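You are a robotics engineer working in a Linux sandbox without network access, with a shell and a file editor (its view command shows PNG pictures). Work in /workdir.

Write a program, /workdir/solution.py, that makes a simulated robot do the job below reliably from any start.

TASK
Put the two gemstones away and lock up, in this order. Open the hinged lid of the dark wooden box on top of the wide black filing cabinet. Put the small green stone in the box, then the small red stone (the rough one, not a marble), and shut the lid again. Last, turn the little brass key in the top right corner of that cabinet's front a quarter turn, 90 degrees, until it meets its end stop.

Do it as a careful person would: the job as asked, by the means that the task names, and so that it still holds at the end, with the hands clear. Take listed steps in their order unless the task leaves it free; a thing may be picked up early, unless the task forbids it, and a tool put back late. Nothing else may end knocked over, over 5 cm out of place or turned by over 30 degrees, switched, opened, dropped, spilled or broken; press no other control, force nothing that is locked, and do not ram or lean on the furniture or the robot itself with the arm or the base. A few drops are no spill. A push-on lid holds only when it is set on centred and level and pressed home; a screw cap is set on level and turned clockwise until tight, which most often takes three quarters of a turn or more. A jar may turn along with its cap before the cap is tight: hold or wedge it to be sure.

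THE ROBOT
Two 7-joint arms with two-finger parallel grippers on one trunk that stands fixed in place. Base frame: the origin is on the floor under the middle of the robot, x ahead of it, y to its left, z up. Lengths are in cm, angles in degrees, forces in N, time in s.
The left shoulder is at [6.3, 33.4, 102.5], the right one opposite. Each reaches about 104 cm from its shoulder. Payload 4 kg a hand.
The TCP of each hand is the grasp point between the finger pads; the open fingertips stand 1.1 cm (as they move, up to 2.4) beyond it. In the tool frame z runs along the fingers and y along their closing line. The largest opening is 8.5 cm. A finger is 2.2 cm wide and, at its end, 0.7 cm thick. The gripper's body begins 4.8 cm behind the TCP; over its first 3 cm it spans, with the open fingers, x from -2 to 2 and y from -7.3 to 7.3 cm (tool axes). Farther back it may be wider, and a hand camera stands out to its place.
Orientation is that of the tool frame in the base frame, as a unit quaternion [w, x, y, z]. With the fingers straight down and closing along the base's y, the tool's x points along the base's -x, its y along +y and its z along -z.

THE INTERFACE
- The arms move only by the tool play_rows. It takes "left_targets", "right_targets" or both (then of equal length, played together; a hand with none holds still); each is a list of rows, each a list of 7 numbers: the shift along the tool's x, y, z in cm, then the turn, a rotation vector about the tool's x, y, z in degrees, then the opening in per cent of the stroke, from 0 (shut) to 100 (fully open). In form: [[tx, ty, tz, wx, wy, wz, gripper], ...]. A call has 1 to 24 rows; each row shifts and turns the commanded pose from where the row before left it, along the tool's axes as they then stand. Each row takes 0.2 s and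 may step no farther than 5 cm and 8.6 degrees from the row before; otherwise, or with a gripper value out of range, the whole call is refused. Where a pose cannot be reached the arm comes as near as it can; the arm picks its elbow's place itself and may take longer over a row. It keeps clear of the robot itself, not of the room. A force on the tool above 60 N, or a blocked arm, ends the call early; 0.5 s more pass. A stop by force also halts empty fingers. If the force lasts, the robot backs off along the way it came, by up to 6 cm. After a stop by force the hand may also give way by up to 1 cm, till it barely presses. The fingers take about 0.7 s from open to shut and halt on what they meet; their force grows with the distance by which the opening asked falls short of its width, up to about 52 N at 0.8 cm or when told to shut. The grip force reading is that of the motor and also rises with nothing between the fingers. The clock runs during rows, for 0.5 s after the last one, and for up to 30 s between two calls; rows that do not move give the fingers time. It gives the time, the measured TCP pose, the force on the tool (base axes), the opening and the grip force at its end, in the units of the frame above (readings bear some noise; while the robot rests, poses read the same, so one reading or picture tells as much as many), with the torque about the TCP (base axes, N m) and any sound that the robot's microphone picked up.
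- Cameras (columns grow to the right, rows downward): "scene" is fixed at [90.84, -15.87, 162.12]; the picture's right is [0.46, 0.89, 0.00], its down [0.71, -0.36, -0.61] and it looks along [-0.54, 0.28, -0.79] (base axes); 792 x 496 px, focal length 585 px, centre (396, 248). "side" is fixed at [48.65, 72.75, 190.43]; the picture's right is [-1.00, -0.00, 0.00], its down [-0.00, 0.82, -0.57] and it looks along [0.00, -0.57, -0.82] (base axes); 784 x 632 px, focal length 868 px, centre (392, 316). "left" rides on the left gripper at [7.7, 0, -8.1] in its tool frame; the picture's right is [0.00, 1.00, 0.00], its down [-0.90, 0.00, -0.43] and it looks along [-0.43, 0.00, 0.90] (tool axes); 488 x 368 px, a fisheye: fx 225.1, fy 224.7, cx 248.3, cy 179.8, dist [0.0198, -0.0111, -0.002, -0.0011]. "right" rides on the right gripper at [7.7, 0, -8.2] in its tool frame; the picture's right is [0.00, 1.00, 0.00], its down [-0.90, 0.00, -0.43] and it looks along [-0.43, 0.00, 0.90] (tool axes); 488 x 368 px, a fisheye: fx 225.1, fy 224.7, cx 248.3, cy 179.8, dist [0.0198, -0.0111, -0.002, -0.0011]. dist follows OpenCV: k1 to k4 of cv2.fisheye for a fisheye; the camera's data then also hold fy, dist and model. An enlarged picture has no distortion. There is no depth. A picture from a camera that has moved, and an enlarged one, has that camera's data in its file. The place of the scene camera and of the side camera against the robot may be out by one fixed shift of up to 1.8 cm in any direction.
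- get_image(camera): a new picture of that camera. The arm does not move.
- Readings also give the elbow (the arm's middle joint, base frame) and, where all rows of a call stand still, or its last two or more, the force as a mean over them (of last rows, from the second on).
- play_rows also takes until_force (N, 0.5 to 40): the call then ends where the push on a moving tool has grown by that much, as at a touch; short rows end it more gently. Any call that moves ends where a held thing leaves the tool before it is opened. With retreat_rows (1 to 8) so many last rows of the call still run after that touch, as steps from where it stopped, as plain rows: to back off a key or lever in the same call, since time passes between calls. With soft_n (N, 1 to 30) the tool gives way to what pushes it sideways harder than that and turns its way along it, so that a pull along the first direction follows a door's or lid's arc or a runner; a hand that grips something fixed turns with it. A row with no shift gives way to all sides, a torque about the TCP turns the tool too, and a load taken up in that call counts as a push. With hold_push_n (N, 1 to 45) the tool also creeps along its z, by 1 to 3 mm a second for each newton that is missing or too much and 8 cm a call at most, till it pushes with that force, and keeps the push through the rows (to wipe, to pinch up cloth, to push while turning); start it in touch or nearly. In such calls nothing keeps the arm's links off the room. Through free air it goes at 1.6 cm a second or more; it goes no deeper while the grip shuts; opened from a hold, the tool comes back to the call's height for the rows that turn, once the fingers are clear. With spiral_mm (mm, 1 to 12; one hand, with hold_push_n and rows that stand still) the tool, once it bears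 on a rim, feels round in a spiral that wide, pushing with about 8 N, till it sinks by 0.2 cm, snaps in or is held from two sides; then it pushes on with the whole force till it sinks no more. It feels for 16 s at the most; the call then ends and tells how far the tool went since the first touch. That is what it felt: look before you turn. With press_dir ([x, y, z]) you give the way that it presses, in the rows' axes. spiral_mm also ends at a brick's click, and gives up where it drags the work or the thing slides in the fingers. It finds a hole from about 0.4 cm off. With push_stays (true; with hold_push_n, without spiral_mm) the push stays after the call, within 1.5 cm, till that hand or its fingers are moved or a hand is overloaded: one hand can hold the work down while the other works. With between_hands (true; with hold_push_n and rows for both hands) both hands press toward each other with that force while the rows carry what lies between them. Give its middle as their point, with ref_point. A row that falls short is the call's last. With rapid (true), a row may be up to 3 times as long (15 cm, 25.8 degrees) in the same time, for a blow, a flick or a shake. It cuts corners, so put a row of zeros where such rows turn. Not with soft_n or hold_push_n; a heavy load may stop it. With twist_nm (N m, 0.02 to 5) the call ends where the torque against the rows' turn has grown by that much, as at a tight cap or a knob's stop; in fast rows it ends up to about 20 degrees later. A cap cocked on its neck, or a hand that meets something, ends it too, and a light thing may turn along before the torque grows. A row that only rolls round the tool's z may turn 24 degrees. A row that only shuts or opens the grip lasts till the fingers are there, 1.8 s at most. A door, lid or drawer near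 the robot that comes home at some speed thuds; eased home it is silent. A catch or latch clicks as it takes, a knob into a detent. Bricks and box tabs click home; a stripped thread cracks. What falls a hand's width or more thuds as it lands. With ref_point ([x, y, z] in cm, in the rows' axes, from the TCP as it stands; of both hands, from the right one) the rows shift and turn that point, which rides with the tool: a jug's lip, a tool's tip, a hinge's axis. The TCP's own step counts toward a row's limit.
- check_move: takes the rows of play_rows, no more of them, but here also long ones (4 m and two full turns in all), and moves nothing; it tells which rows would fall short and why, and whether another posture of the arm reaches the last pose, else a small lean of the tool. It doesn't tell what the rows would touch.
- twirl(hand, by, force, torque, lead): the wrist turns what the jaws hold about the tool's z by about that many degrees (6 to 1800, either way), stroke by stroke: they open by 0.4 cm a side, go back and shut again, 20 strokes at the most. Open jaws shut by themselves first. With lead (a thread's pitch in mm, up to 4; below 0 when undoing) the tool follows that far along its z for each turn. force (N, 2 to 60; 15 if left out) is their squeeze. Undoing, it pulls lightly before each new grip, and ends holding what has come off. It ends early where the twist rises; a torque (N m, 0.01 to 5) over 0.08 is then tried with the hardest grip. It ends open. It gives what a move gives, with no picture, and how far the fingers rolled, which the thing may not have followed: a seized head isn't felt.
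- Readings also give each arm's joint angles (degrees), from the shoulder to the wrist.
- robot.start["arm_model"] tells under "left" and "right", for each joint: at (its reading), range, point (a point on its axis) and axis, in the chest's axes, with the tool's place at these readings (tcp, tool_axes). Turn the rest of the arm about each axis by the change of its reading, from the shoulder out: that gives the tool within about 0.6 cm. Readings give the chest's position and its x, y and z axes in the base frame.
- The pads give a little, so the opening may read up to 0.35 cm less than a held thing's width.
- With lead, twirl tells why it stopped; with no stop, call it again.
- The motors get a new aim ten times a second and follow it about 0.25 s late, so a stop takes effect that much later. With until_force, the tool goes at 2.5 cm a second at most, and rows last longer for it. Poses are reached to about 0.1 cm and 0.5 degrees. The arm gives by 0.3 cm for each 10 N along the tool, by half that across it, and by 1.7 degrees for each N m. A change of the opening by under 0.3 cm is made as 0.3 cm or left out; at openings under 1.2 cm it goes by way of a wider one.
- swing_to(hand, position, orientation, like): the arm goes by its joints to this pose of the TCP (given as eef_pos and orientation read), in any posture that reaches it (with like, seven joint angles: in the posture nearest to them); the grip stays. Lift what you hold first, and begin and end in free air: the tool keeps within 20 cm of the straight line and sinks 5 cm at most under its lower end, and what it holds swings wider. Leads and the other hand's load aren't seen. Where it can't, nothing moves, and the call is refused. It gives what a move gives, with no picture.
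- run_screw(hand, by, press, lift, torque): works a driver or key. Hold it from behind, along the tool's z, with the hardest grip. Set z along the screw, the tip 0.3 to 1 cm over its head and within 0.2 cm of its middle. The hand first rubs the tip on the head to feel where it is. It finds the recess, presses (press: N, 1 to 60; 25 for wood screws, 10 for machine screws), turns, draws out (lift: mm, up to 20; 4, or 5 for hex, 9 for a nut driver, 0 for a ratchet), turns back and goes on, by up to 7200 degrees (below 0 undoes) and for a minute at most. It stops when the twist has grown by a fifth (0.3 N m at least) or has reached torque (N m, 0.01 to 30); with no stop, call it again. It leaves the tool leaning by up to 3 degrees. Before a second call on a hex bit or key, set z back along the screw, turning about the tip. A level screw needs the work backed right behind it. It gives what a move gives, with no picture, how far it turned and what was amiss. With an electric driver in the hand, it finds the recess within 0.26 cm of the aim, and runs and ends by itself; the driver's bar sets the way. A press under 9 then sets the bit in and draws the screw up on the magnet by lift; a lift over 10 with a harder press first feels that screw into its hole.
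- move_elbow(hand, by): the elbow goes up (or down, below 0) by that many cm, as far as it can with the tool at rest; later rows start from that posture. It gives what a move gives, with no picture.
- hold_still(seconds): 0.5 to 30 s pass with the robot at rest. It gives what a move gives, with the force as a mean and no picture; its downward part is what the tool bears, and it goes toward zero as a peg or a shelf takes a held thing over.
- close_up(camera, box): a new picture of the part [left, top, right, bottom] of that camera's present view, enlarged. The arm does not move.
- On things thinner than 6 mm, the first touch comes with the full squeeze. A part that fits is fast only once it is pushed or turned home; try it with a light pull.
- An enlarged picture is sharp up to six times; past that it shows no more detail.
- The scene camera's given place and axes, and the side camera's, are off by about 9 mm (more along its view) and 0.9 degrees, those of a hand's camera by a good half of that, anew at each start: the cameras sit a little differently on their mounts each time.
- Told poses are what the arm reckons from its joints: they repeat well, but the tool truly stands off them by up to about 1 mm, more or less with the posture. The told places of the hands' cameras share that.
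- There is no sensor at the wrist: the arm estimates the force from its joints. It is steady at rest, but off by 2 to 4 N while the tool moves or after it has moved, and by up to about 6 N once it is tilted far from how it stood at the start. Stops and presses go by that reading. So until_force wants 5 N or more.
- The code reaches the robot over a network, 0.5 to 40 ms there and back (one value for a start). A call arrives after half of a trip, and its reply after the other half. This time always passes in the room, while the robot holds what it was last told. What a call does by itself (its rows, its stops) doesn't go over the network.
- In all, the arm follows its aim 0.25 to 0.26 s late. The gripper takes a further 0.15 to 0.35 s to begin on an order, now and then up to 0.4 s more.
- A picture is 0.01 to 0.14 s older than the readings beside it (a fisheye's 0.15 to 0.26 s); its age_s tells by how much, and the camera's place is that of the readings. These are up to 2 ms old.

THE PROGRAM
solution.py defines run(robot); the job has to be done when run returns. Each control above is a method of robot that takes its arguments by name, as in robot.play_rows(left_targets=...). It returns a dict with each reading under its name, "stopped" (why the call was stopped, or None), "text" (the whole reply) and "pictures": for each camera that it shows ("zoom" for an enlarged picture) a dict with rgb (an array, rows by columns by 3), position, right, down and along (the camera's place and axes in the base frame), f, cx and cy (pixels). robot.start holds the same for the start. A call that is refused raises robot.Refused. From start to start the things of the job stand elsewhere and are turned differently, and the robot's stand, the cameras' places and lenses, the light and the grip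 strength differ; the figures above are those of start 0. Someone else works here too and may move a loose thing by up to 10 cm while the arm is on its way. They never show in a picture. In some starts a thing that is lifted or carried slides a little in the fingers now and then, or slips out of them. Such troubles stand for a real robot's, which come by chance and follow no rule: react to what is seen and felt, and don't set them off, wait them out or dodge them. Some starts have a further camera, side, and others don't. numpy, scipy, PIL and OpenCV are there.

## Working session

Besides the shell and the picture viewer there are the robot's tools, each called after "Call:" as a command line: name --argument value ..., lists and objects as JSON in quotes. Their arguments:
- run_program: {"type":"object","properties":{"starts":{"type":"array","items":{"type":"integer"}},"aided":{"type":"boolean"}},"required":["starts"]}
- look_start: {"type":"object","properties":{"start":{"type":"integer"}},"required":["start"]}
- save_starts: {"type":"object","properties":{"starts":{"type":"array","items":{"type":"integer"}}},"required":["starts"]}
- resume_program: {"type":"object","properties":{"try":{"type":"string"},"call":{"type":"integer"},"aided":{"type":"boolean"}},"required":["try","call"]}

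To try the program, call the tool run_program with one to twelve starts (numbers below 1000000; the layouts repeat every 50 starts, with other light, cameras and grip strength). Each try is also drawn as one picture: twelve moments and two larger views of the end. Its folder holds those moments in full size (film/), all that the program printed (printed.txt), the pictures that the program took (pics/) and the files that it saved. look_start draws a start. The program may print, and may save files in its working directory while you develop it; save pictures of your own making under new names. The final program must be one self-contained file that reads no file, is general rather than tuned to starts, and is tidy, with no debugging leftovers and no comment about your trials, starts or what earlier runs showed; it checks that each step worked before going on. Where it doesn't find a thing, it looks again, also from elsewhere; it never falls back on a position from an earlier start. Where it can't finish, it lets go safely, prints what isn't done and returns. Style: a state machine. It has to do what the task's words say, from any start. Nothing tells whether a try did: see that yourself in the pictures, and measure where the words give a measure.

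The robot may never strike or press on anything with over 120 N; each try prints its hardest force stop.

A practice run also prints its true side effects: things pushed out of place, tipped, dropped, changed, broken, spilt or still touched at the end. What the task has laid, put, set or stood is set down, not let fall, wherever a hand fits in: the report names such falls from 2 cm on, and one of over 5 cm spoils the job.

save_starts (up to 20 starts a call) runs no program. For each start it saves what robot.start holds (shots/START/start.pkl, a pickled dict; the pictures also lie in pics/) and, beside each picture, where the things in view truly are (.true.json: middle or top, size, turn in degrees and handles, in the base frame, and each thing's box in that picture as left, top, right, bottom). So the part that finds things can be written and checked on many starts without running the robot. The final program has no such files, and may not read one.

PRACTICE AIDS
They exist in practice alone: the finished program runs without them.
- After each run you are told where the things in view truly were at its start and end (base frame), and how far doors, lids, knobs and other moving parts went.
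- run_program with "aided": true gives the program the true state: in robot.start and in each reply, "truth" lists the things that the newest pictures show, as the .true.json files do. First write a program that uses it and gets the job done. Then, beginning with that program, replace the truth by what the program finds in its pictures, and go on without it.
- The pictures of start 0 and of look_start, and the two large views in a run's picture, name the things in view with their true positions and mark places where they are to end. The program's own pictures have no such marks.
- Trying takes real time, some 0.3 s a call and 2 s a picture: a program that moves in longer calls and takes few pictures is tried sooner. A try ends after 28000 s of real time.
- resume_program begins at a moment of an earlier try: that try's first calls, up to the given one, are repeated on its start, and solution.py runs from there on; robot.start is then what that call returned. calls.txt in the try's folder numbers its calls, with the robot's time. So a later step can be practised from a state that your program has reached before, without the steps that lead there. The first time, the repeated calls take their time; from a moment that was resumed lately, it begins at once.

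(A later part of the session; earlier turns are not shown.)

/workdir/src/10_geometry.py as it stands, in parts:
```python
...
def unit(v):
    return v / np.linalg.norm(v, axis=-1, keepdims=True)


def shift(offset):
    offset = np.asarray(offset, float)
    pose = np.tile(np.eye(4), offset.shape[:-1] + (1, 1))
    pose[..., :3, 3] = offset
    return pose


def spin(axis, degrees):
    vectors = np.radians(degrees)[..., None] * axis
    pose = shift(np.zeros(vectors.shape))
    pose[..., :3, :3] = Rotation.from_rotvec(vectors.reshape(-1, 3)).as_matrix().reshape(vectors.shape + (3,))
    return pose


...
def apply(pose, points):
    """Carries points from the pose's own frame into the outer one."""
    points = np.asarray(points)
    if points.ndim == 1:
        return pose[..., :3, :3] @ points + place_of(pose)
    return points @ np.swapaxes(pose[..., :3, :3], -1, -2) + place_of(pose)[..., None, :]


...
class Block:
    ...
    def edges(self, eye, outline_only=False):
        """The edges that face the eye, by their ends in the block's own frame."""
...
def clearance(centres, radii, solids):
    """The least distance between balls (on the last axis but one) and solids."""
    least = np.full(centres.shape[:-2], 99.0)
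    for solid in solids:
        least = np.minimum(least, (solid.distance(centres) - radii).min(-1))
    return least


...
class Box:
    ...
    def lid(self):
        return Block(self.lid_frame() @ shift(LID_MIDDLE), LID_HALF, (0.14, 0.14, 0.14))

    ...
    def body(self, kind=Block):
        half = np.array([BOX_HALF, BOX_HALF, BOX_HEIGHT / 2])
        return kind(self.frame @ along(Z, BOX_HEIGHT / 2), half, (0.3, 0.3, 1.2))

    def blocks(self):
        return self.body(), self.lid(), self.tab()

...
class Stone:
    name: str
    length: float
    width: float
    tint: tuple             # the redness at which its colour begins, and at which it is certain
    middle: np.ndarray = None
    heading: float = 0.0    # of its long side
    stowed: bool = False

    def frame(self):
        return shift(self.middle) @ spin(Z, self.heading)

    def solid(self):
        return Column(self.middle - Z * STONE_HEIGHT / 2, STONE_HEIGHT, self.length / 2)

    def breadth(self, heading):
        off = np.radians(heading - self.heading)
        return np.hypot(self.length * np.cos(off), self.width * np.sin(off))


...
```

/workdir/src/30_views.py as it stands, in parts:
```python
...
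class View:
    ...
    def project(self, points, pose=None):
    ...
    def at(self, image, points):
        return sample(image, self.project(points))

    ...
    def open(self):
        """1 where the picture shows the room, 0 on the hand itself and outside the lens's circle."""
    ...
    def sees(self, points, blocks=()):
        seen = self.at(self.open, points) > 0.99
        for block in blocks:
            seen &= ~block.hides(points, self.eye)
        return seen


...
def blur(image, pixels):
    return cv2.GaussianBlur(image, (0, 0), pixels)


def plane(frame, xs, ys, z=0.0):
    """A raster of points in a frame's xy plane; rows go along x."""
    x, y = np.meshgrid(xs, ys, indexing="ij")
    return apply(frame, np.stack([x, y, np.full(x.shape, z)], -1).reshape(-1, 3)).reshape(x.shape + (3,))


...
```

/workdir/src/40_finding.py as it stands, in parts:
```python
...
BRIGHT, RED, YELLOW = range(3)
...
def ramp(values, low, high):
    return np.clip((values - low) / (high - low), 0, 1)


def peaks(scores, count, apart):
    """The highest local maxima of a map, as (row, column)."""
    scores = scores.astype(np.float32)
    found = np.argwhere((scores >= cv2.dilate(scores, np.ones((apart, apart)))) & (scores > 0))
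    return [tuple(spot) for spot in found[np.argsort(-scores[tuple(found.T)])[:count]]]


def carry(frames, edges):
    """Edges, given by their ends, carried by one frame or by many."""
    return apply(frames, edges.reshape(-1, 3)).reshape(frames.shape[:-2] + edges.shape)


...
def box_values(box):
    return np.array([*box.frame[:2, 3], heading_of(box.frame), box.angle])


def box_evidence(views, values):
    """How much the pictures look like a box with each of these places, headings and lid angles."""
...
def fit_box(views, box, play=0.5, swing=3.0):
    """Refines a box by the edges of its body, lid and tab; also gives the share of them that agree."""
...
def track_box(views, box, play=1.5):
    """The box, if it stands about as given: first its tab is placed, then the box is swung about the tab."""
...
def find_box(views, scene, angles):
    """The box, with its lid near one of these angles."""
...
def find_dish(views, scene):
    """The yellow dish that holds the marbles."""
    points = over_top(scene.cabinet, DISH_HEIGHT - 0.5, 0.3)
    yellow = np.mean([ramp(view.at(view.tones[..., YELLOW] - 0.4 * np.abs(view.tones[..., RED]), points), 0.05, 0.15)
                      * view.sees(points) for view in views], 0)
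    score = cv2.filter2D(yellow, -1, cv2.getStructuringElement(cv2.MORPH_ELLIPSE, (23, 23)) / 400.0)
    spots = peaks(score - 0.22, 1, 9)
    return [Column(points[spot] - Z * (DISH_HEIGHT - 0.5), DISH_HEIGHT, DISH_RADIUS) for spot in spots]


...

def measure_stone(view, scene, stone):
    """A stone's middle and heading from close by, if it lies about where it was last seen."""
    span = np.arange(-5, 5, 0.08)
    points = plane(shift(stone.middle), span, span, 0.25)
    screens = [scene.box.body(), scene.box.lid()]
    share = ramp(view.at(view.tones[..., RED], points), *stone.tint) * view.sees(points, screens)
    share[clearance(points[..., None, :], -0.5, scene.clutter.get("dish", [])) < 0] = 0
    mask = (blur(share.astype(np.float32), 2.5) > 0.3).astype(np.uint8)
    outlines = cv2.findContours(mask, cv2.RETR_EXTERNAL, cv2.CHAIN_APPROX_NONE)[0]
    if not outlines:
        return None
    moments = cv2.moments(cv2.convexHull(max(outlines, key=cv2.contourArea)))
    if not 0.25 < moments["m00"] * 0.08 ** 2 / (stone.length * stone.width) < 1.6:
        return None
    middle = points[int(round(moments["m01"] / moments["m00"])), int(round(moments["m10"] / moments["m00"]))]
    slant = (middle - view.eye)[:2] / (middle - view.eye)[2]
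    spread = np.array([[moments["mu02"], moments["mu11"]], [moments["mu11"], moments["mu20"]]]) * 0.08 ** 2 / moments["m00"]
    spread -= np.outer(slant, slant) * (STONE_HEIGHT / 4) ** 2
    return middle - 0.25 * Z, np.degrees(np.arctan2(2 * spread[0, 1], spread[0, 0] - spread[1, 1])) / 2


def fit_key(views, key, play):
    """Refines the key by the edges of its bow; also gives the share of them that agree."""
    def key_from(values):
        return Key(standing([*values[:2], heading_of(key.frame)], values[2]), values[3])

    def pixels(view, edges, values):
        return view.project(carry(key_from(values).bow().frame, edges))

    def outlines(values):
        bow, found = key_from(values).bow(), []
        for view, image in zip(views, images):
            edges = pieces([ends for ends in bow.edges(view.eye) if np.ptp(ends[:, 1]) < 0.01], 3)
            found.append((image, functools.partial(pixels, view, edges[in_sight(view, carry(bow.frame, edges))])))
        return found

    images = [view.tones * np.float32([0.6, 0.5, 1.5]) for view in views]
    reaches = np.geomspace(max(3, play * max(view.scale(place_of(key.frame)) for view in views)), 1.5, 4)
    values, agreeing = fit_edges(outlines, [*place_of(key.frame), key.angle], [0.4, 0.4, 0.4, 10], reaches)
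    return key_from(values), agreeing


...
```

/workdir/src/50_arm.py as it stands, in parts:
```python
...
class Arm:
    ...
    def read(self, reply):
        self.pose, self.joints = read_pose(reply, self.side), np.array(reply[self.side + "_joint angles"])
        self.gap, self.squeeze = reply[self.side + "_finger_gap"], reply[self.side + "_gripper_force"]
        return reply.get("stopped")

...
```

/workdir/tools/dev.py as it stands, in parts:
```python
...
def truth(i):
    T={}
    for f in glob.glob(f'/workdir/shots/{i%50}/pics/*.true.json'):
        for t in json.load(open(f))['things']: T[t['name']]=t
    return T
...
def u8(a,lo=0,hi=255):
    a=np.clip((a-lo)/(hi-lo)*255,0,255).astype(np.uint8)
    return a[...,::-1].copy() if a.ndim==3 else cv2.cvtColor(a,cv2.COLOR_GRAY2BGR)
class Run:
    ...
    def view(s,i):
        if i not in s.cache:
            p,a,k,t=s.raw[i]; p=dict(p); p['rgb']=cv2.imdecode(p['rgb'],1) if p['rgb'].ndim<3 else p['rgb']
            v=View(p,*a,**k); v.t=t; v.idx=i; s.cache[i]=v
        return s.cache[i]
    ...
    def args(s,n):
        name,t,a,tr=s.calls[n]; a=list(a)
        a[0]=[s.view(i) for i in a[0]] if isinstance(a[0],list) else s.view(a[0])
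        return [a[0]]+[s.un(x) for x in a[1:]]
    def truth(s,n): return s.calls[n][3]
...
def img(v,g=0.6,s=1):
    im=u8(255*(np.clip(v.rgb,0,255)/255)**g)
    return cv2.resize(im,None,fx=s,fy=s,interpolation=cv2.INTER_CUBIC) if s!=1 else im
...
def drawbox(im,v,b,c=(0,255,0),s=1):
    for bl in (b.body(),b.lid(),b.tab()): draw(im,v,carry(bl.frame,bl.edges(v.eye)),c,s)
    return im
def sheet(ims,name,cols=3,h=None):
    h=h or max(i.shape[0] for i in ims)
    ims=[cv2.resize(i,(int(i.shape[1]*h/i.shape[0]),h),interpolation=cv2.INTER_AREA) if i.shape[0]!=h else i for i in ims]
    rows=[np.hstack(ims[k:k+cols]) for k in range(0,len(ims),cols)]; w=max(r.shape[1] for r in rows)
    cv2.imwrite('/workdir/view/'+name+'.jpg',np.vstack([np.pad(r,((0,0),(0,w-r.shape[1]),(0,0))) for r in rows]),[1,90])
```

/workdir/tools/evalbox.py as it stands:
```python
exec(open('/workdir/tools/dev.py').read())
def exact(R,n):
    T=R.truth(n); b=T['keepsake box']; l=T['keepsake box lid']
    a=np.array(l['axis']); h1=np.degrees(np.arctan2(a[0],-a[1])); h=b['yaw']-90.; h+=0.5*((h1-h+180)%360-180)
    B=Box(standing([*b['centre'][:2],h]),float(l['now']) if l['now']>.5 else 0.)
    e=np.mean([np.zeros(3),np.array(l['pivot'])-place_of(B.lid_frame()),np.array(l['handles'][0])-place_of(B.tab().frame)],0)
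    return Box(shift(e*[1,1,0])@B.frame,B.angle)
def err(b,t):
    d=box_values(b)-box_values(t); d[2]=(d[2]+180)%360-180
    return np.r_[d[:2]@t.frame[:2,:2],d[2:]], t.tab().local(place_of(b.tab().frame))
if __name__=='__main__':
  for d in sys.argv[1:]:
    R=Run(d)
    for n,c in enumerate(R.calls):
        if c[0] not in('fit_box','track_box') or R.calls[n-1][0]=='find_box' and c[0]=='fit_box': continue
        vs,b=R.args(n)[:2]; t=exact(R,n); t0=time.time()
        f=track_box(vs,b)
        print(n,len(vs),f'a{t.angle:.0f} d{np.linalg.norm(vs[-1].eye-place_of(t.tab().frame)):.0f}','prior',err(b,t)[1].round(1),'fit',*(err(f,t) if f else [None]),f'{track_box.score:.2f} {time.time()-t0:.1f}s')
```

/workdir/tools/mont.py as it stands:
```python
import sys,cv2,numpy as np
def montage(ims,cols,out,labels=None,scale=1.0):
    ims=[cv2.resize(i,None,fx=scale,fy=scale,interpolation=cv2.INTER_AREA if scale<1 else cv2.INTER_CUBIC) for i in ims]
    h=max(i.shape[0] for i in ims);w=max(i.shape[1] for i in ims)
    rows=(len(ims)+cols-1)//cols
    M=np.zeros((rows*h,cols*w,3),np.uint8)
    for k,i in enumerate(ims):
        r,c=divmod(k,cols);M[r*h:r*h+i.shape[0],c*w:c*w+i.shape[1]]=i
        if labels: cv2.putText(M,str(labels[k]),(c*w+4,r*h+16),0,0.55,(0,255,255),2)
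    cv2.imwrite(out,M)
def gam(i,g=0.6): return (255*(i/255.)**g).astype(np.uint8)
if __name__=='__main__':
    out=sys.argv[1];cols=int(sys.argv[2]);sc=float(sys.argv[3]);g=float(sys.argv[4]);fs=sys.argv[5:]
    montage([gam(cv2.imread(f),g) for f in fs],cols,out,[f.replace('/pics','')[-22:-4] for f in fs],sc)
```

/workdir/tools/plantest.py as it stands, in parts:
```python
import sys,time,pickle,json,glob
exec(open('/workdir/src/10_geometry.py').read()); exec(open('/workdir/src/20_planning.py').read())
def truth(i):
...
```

```bash
cd /workdir && ls runs/010_start6 runs/010_start6/film | head -40; sed -n 52,68p runs/010_start6/log.txt | cut -c1-330; for r in 009_start0 009_start4 010_start{1,2,3,4,5,7,8}; do echo $r; grep -A2 "rows . 1 g0 " runs/$r/log.txt | grep -E "g0 " | sed -e 's/F \[.*gap/gap/' | cut -c1-60 | tr '\n' '|' | cut -c1-400; echo; done
```

```text
runs/010_start6:
ba_r.pkl
calls.txt
film
film.png
log.txt
pics
printed.txt
solution.py
views.pkl

runs/010_start6/film:
00_0s.png
01_20s.png
02_40s.png
03_61s.png
04_80s.png
05_100s.png
06_120s.png
07_142s.png
08_170s.png
09_203s.png
10_242s.png
11_281s.png
  75.0 #49   find_stowed  [10] None green true [52.4, 3.1, 72.9] 118.0 0.0s 
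  75.0 #49   find_stowed  [11] None red true [63.9, 16.4, 72.9] 151.0 0.0s 
  75.0 #49 FETCH_STONE
  75.0 #49   plan_pick r  Plan c1.1 gap5.5 ((180.0), (-20)) q[ 42.  40.  -8.  96.  36.  36. 104.] green 0.7s 
  75.0 #49   plan_stow r  Plan c0.4 gap3.3 0.0159200353067735 q[ 33.  50.  13.  60. -18.  54.  18.] green 0.7s 
  75.0 #49   plan_transit r  3 0.8s 
  80.0 #50   .swing r [43. -3. 97.] dq 0 
  82.8 #51   .swing r [41. -7. 97.] dq 0 
  85.0 #52   .swing r [49.  3. 83.] dq 1 
  86.4 #53   .rows r 1 g65 F [0.3, -0.8, -1.3] T [0.12, -0.09, 0.15] gap 5.53 0.0 
  87.4 #55   measure_stone  [12] ([52.32  3.26 72.92], 83.49) green true [52.4, 3.1, 72.9] 118.0 0.0s 
  87.4 #55   plan_pick r  Plan c1.1 gap5.5 ((183.4884229373527), (-20)) q[ 41.  39. -10.  98.  38.  35. 106.] green 0.6s 
  89.5 #56   .rows r 4 g65 F [-0.6, -0.4, -0.2] T [0.13, -0.12, 0.08] gap 5.53 0.1 
  91.7 #57   .rows r 8 g65 F [0.6, 0.0, -0.8] T [-0.03, 0.03, 0.13] gap 5.53 0.1 
  92.7 #59   measure_stone  [13] ([52.6   3.22 72.92], 87.39) green true [52.4, 3.1, 72.9] 118.0 0.0s 
  94.3 #60   .rows r 1 g0 F [-0.2, -0.2, 1.5] T [0.04, -0.18, -0.02] gap 3.12 47.5 
  95.6 #61   .rows r 4 g0 F [1.3, -3.1, -2.1] T [0.5, -0.09, 0.07] gap 0.0 38.9 stopped in row 4 (right hand): the held thing left the tool; the commanded pose is now the heard: thud
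009_start0
  11.0 #3   .rows r 1 g0 gap 0.0 40.3 |  26.2 #12   .rows l 1 g0 gap 0.0 41.0 |  88.2 #54   .rows r 1 g0 gap 3.2 52.2 |  89.7 #55   .rows r 5 g0 gap 3.2 51.8 | 135.3 #78   .rows r 1 g0 gap 0.0 39.6 | 136.8 #79   .rows r 5 g0 gap 0.0 39.3 | 193.8 #113   .rows l 1 g0 gap 3.84 51.7 | 195.6 #114   .rows l 3 g0 gap 3.84 52.0 |

009_start4
  11.4 #3   .rows r 1 g0 gap 0.0 29.3 |  26.0 #12   .rows l 1 g0 gap 0.0 25.9 |

010_start1
  11.3 #4   .rows r 1 g0 gap 0.0 31.2 |  26.3 #13   .rows l 1 g0 gap 0.0 38.7 |  87.4 #60   .rows r 1 g0 gap 2.75 52.7 |  88.9 #61   .rows r 5 g0 gap 2.75 52.4 | 125.8 #87   .rows r 1 g0 gap 3.07 52.5 | 127.5 #88   .rows r 5 g0 gap 3.07 51.8 | 221.0 #147   .rows r 1 g0 gap 0.24 48.0 | 225.9 #148   .rows r 22 g0 gap 0.24 48.2 | 228.8 #149   .rows r 24 g0 gap 0.24 48.2 stopped in row 6 (| 306.3 #192

010_start2
  11.3 #4   .rows r 1 g0 gap 0.0 35.6 |  26.2 #13   .rows l 1 g0 gap 0.0 31.2 |  86.8 #59   .rows r 1 g0 gap 3.23 43.8 |  88.1 #60   .rows r 4 g0 gap 3.17 43.4 |

010_start3
  10.9 #3   .rows r 1 g0 gap 0.0 42.3 |  25.7 #12   .rows l 1 g0 gap 0.0 30.3 | 125.7 #70   .rows r 1 g0 gap 3.04 52.8 | 126.8 #71   .rows r 3 g0 gap 2.93 46.9 | 169.2 #95   .rows r 1 g0 gap 3.72 52.1 | 170.5 #96   .rows r 4 g0 gap 3.72 52.2 | 259.9 #147   .rows r 1 g0 gap 0.23 48.1 | 264.8 #148   .rows r 22 g0 gap 0.23 47.5 | 269.5 #149   .rows r 24 g0 gap 0.23 48.1 stopped in row 15 |

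010_start4
  11.2 #3   .rows r 1 g0 gap 0.0 39.7 |  26.3 #12   .rows l 1 g0 gap 0.0 35.7 |  82.7 #57   .rows r 1 g0 gap 2.62 50.1 |  84.0 #58   .rows r 4 g0 gap 2.62 49.6 | 119.6 #83   .rows r 1 g0 gap 3.92 49.1 | 121.3 #84   .rows r 5 g0 gap 3.92 49.1 | 211.6 #137   .rows r 1 g0 gap 0.24 45.3 | 216.5 #138   .rows r 22 g0 gap 0.24 45.3 | 222.4 #139   .rows r 24 g0 gap 0.24 45.5 stopped in row 22 |

010_start5
  11.2 #3   .rows r 1 g0 gap 0.0 41.2 |  26.0 #12   .rows l 1 g0 gap 0.0 40.5 | 104.5 #63   .rows r 1 g0 gap 2.76 51.3 | 106.0 #64   .rows r 4 g0 gap 2.76 50.4 | 162.5 #92   .rows r 1 g0 gap 3.04 50.7 | 163.6 #93   .rows r 3 g0 gap 3.04 50.5 | 277.0 #155   .rows r 1 g0 gap 0.24 45.8 | 281.9 #156   .rows r 22 g0 gap 0.24 46.2 | 283.5 #157   .rows r 24 g0 gap 0.24 45.6 stopped in row 4 (| 364.3 #201

010_start7
  11.5 #4   .rows r 1 g0 gap 0.0 32.8 |  26.4 #13   .rows l 1 g0 gap 0.0 32.2 |  90.9 #57   .rows r 1 g0 gap 3.08 45.7 |  92.0 #58   .rows r 3 g0 gap 2.88 46.5 | 132.0 #84   .rows r 1 g0 gap 3.08 45.5 | 133.1 #85   .rows r 3 g0 gap 3.08 46.4 | 208.3 #136   .rows r 1 g0 gap 0.24 41.0 | 213.2 #137   .rows r 22 g0 gap 0.24 41.2 | 221.4 #138   .rows r 24 g0 gap 0.59 45.4 | 277.6 #174   .rows r 1 g0 ga

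010_start8
  11.1 #3   .rows r 1 g0 gap 0.0 34.0 |  25.9 #12   .rows l 1 g0 gap 0.0 34.0 |  85.8 #58   .rows r 1 g0 gap 2.76 46.9 |  87.1 #59   .rows r 4 g0 gap 2.76 46.6 | 129.3 #85   .rows r 1 g0 gap 3.55 47.1 | 130.8 #86   .rows r 4 g0 gap 3.55 46.6 | 217.4 #138   .rows r 1 g0 gap 0.24 41.7 | 222.4 #139   .rows r 22 g0 gap 0.24 42.2 | 225.6 #140   .rows r 24 g0 gap 0.29 42.7 stopped in row 8 (| 293.9 #178
```

```bash
cd /workdir && cat > /tmp/a.py <<'E'
exec(open('/workdir/tools/dev.py').read())
ims=[]
for d in ['010_start6','010_start1','010_start3','010_start7']:
    R=Run(d)
    ns=[n for n,c in enumerate(R.calls) if c[0]=='measure_stone']
    for n in (ns[:2] if d=='010_start6' else ns[:1]+ns[-2:-1]):
        v=R.args(n)[0]; ims.append(img(v))
sheet(ims,'a',4,h=380)
E
python3 /tmp/a.py
```

```text
(no output)
```

View /workdir/view/a.jpg

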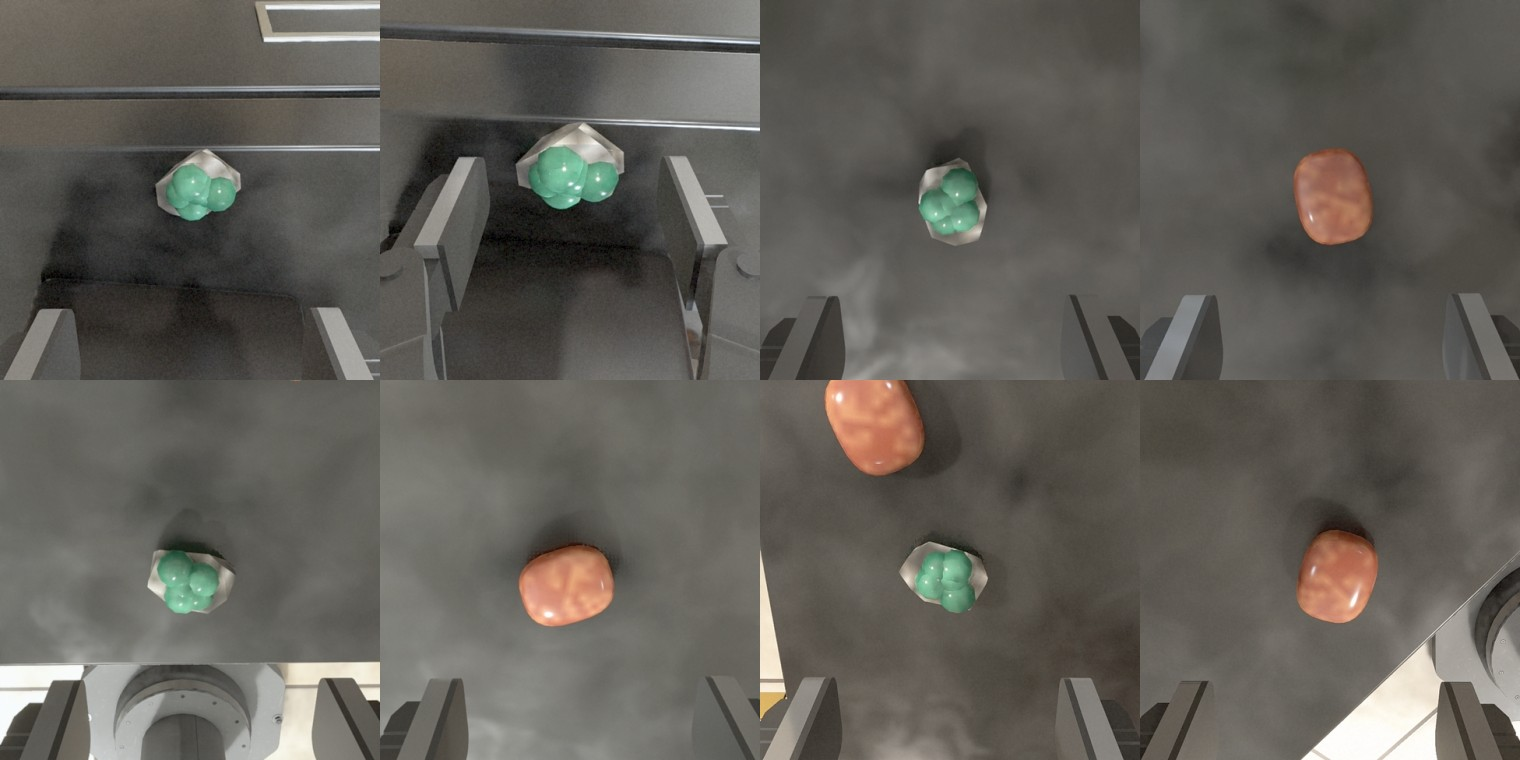

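```bash
cd /workdir && python3 - <<'E'
import re
p='src/40_finding.py'; s=open(p).read()
a=s.index('def measure_stone'); b=s.index('def fit_key')
s=s[:a]+'''def stone_outline(view, scene, stone):
    """The outline of a stone that lies about where it was last seen: its colour and the pale rock round that."""
    step = 0.06
    points = plane(shift(stone.middle), *[np.arange(-6, 6, step)] * 2, -0.2)
    tones, seen = view.at(view.tones, points), view.sees(points, [scene.box.body(), scene.box.lid()])
    seen &= clearance(points[..., None, :], -0.5, scene.clutter.get("dish", [])) > 0
    coloured = blur((ramp(tones[..., RED], *stone.tint) * seen).astype(np.float32), 2.0) > 0.35
    count, labels, sizes, middles = cv2.connectedComponentsWithStats(coloured.astype(np.uint8))
    patch = 1 + sizes[1:, cv2.CC_STAT_AREA].argmax() if count > 1 else None
    if not patch or not 0.2 < sizes[patch, cv2.CC_STAT_AREA] * step ** 2 / (stone.length * stone.width) < 1.6:
        return None
    rows, columns = np.indices(seen.shape)
    radius = np.hypot(columns - middles[patch, 0], rows - middles[patch, 1]) * step
    beside = cv2.morphologyEx(np.where(seen, tones[..., BRIGHT], 9), cv2.MORPH_OPEN, disc(3.0 / step))
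    pale = (tones[..., BRIGHT] - beside > 0.13) & (radius < 0.65 * stone.length) & seen & stone.on_rock
    mask = cv2.morphologyEx((pale | (labels == patch)).astype(np.uint8), cv2.MORPH_OPEN, disc(0.4 / step))
    outlines = cv2.findContours(mask, cv2.RETR_EXTERNAL, cv2.CHAIN_APPROX_NONE)[0]
    hull = cv2.convexHull(max(outlines, key=cv2.contourArea))[:, 0]
    return points[hull[:, 1], hull[:, 0]] + 0.2 * Z


def measure_stone(view, scene, stone):
    """A stone's middle and the heading of its long side from close by, or None."""
    outline = stone_outline(view, scene, stone)
    if outline is None:
        return None
    headings = np.arange(0, 180, 2.0)
    frames = spin(Z, headings)
    local = outline @ frames[:, :3, :3]
    best = np.ptp(local[..., 1], axis=1).argmin()
    return apply(frames[best], (local[best].min(0) + local[best].max(0)) / 2), headings[best]


'''+s[b:]
s=s.replace('''def peaks(''','''def disc(diameter):
    return cv2.getStructuringElement(cv2.MORPH_ELLIPSE, (int(diameter) | 1,) * 2)


def peaks(''')
s=s.replace("cv2.getStructuringElement(cv2.MORPH_ELLIPSE, (23, 23)) / 400.0","disc(23) / 400.0")
open(p,'w').write(s)
p='src/10_geometry.py'; s=open(p).read()
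s=s.replace('''    middle: np.ndarray = None
    heading''','''    on_rock: bool = False   # whether its colour sits on a base of pale rock
    middle: np.ndarray = None
    heading''')
open(p,'w').write(s)
E
cat > tools/evalstone.py <<'E'
exec(open('/workdir/tools/dev.py').read())
ims=[]
for d in sys.argv[2:]:
    R=Run(d); k=0
    for n,c in enumerate(R.calls):
        if c[0]!='measure_stone': continue
        v,sc,st=R.args(n)
        if st.name!=sys.argv[1]: continue
        k+=1
        if k>2: break
        st.on_rock=st.name=='green'; st.width=2.7 if st.on_rock else 3.1
        t=R.truth(n)[{'green':'malachite stone','red':'jasper stone'}[st.name]]
        o=stone_outline(v,sc,st); m=measure_stone(v,sc,st)
        if m is None: print(d,n,None); continue
        P=plane(shift(st.middle),*[np.arange(-3.5,3.5,.03)]*2,-.2)
        im=u8(255*(np.clip(v.at(v.rgb,P),0,255)/255)**.6)
        px=lambda p:((np.array(p)-P[0,0])[...,1::-1]/.03).astype(np.int32)
        cv2.polylines(im,[px(o)],True,(0,255,255),1)
        for h,mid,c in((m[1],m[0],(0,0,255)),(t['yaw'],t['centre'],(255,255,0))):
            u=apply(spin(Z,h),X*1.5); cv2.line(im,tuple(px(mid-u).tolist()),tuple(px(mid+u).tolist()),c,1)
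        ims.append(im)
        w=np.ptp((o@spin(Z,m[1])[:3,:3])[:,:2],axis=0)
        print(d,n,(m[0]-t['centre'])[:2],round((m[1]-t['yaw']+90)%180-90),w,t['size'],f'slant {np.degrees(np.arccos(unit(v.eye-m[0])[2])):.0f}')
sheet(ims,'a',6)
E
python3 tools/evalstone.py green 009_start0 010_start{1,2,3,4,5,6,7,8}
```

```text
009_start0 13 [ 0.28 -0.3 ] -10 [4.25 3.67] [3.5, 2.7, 1.9] slant 42
010_start1 12 [-0.03  0.07] 12 [3.52 2.77] [3.5, 2.7, 1.9] slant 13
010_start1 13 [0.18 0.03] 78 [4.5  3.54] [3.5, 2.7, 1.9] slant 27
010_start2 12 [ 0.21 -0.11] -4 [3.94 3.16] [3.5, 2.7, 1.9] slant 31
010_start2 13 [ 0.16 -0.63] -80 [4.32 3.25] [3.5, 2.7, 1.9] slant 47
010_start3 12 [0.04 0.05] -18 [3.38 2.95] [3.5, 2.7, 1.9] slant 22
010_start3 13 None
010_start4 12 [-0.1   0.03] 14 [3.55 2.76] [3.5, 2.7, 1.9] slant 4
010_start4 13 [ 0.05 -0.01] 16 [3.74 3.04] [3.5, 2.7, 1.9] slant 20
010_start5 17 [-0.24  0.12] 14 [3.51 2.79] [3.5, 2.7, 1.9] slant 13
010_start5 18 [0.13 0.04] 88 [4.33 3.81] [3.5, 2.7, 1.9] slant 28
010_start6 12 [0.2  0.05] 22 [3.85 3.29] [3.5, 2.7, 1.9] slant 40
010_start6 13 [0.63 0.16] 18 [4.05 3.83] [3.5, 2.7, 1.9] slant 58
010_start7 12 [0.05 0.04] -14 [3.52 2.94] [3.5, 2.7, 1.9] slant 23
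010_start7 13 [0.04 0.  ] 0 [3.78 3.14] [3.5, 2.7, 1.9] slant 39
010_start8 12 [0.17 0.12] 12 [3.55 2.75] [3.5, 2.7, 1.9] slant 7
010_start8 13 [-0.14 -0.06] 18 [4.1  2.99] [3.5, 2.7, 1.9] slant 10
```

View /workdir/view/a.jpg

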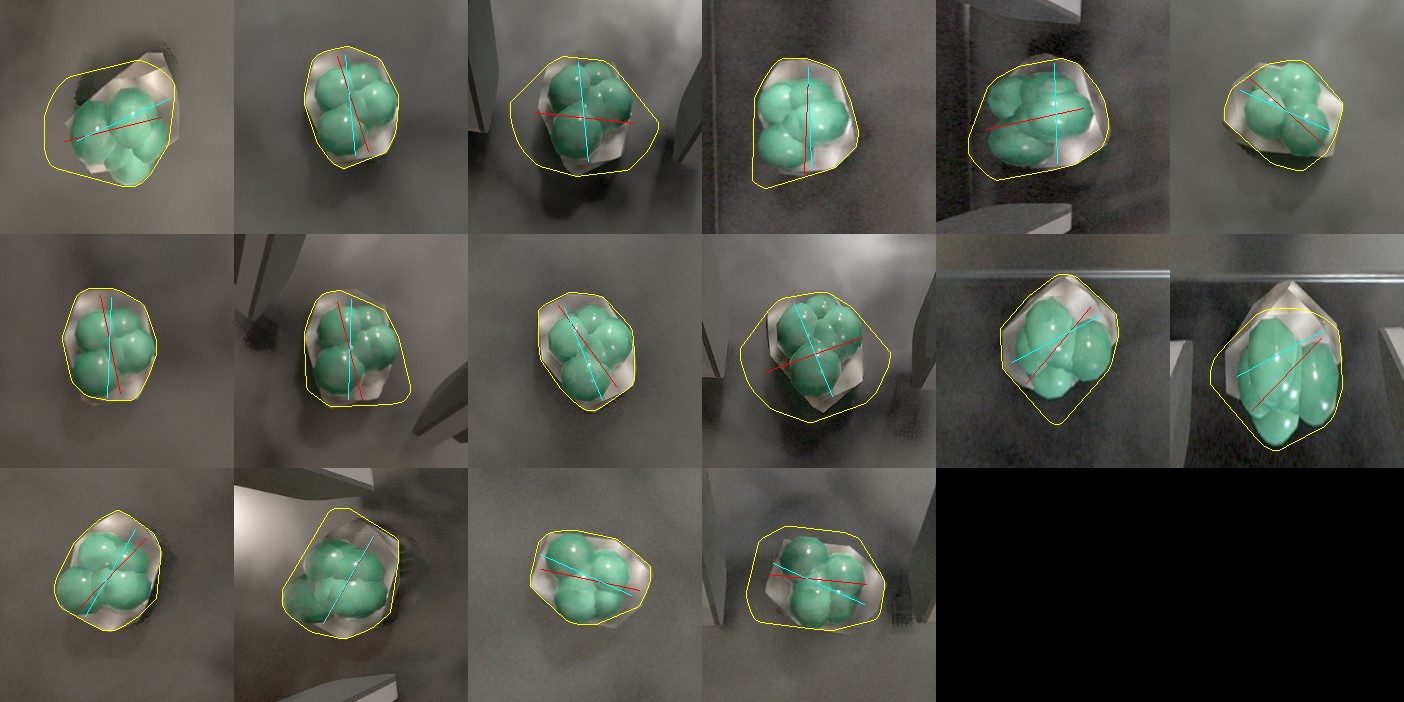

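```bash
cd /workdir && cat > /tmp/a.py <<'E'
exec(open('/workdir/tools/evalbox.py').read().split("if __name__")[0])
ims=[]
for d,n in [('010_start2',4),('010_start5',11),('010_start8',32)]:
    R=Run(d); vs,sc,an=R.args(n); t=exact(R,n); f=find_box(vs,sc,an)
    print(d,n,R.calls[n][0],len(vs),an,box_values(t),f and box_values(f),box_evidence(vs,np.array([box_values(t),box_values(f)])),fit_box(vs,t)[1],fit_box(vs,f)[1])
    for v in vs[:2]:
        im=img(v,s=1.5); drawbox(im,v,f,(0,0,255),1.5); ims.append(im)
sheet(ims,'a',2)
E
python3 /tmp/a.py
```

```text
010_start2 4 find_box 2 {0.0} [57.11 -5.4  91.86  0.  ] [102.73   2.72 115.98   0.  ] [2.18 1.56] 0.5714238286018372 0.25238698720932007
010_start5 11 find_box 2 {0.0, 90.0, 60.0} [ 90.47 -10.79  87.85  88.2 ] [ 101.68  -12.16 -171.37   45.55] [1.52 2.26] 0.6351786851882935 0.345178484916687
010_start8 32 find_box 2 {0.0, 90.0, 60.0} [ 76.2  -10.29  -2.93   0.  ] [116.05  -6.09  67.24  91.89] [1.29 2.41] 0.6036546230316162 0.235516756772995
```

View /workdir/view/a.jpg

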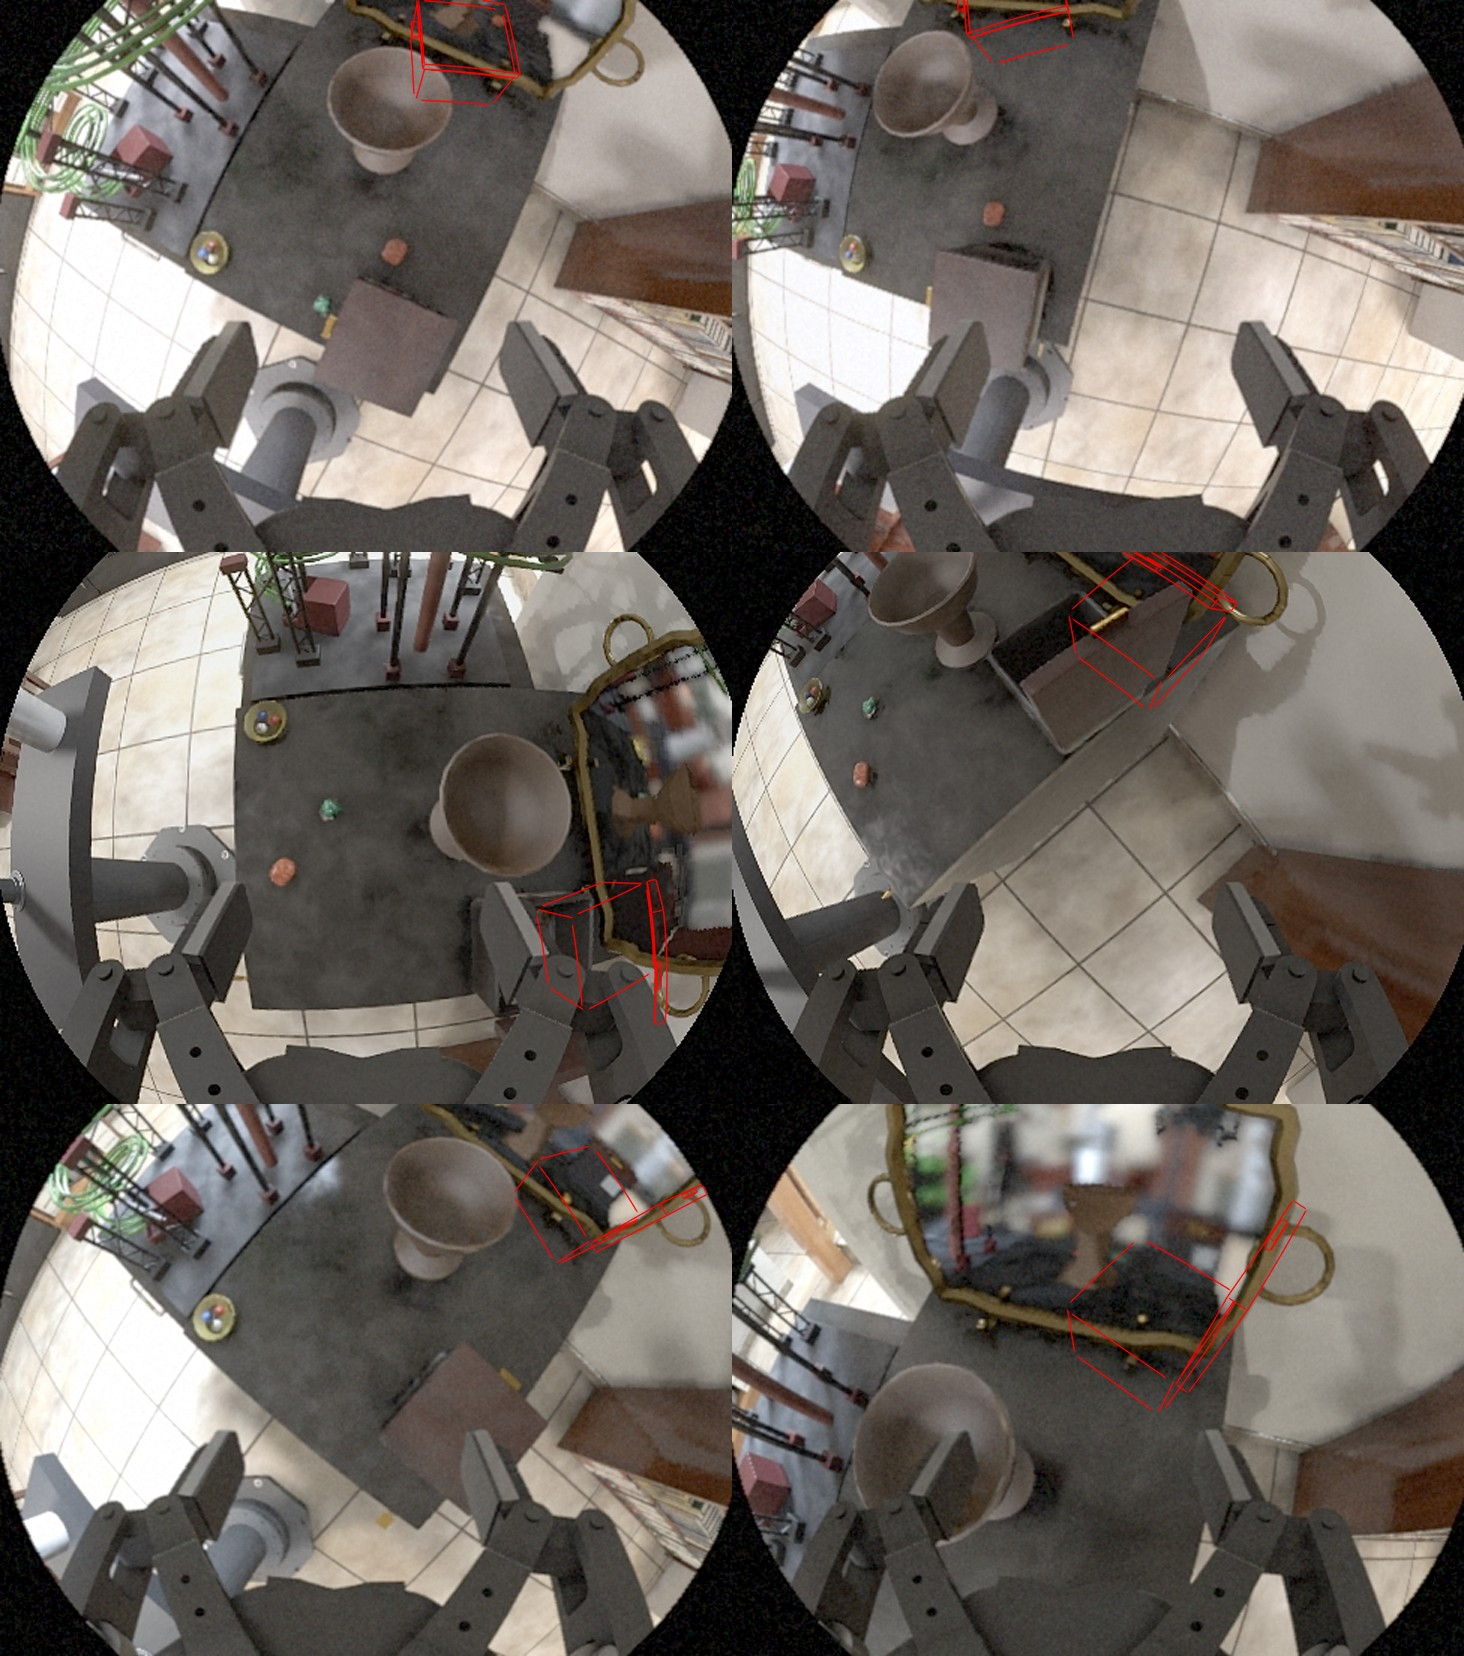

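```bash
cd /workdir && sed -i 's/TAB_MIDDLE, TAB_HALF = .*/TAB_MIDDLE, TAB_HALF = np.array([14.7, 0.0, 0.4]), np.array([0.5, 1.5, 0.25])/' src/10_geometry.py && cat > /tmp/a.py <<'E'
exec(open('/workdir/tools/evalbox.py').read().split("if __name__")[0])
ims=[]
for d,n in [('010_start1',8),('010_start4',25),('010_start5',30),('010_start8',15),('010_start6',32),('010_start8',20)]:
    R=Run(d); vs,b=R.args(n)[:2]; t=exact(R,n); f=track_box(vs,b)
    print(d,n,R.calls[n][0],len(vs),box_values(t),f and err(f,t),track_box.score,fit_box(vs,t,.2)[1],err(fit_box(vs,t,.2)[0],t))
    v=vs[-1]; im=img(v,s=1.2); 
    for bl in t.blocks(): 
        c=carry(bl.frame,bl.edges(v.eye)).reshape(-1,3)
        for p in v.project(c): cv2.circle(im,tuple(((p+.5)*1.2).clip(-9999,9999).astype(int).tolist()),2,(0,255,0),-1)
    if f: drawbox(im,v,f,(0,0,255),1.2)
    ims.append(im)
sheet(ims,'a',3,h=500)
E
python3 /tmp/a.py
```

```text
010_start1 8 track_box 3 [ 80.41 -10.29 108.81   0.  ] (array([-0.46, -0.32,  0.45,  0.  ]), array([-0.46, -0.26,  0.  ])) 0.81450176 0.6303467750549316 (array([-0.53, -0.39,  0.95,  0.  ]), array([-0.54, -0.27,  0.  ]))
010_start4 25 track_box 3 [  64.59  -11.71 -170.91   96.  ] (array([ 0.27, -0.1 ,  0.65, -0.95]), array([-0.02, -0.2 , -0.51])) 0.6315618 0.34729522466659546 (array([ 0.23, -0.09,  0.  ,  0.87]), array([-0.03, -0.09, -0.  ]))
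010_start5 30 track_box 2 [ 90.27 -10.92  87.85  88.2 ] (array([ 1.31, -0.27, -2.94,  4.44]), array([-0.03,  0.14, -0.18])) 0.7247768 0.4211167097091675 (array([ 1.18, -0.17,  0.66,  3.09]), array([-0.01, -0.25, -0.39]))
010_start8 15 track_box 2 [ 76.1  -10.18  -2.15  99.1 ] (array([ 0.21, -0.86,  2.57, -0.99]), array([-0.03, -1.28, -0.47])) 0.6128897 0.4466473162174225 (array([-0.  , -0.05, -1.35,  1.55]), array([-0.02,  0.19,  0.4 ]))
010_start6 32 track_box 2 [66.28  1.03 -6.96 98.5 ] (array([-0.19, -0.19, -1.37,  1.5 ]), array([0.01, 0.05, 0.57])) 0.5274236798286438 0.5078086256980896 (array([-0.16, -0.18, -1.34, -1.31]), array([ 0.03,  0.03, -0.17]))
010_start8 20 track_box 1 [ 76.1  -10.18  -2.15  99.1 ] (array([-0.05,  0.06, -0.02,  2.11]), array([-0.02,  0.06,  0.59])) 0.7199111580848694 0.71977299451828 (array([-0.05,  0.06, -0.04,  1.74]), array([-0.01,  0.07,  0.5 ]))
```

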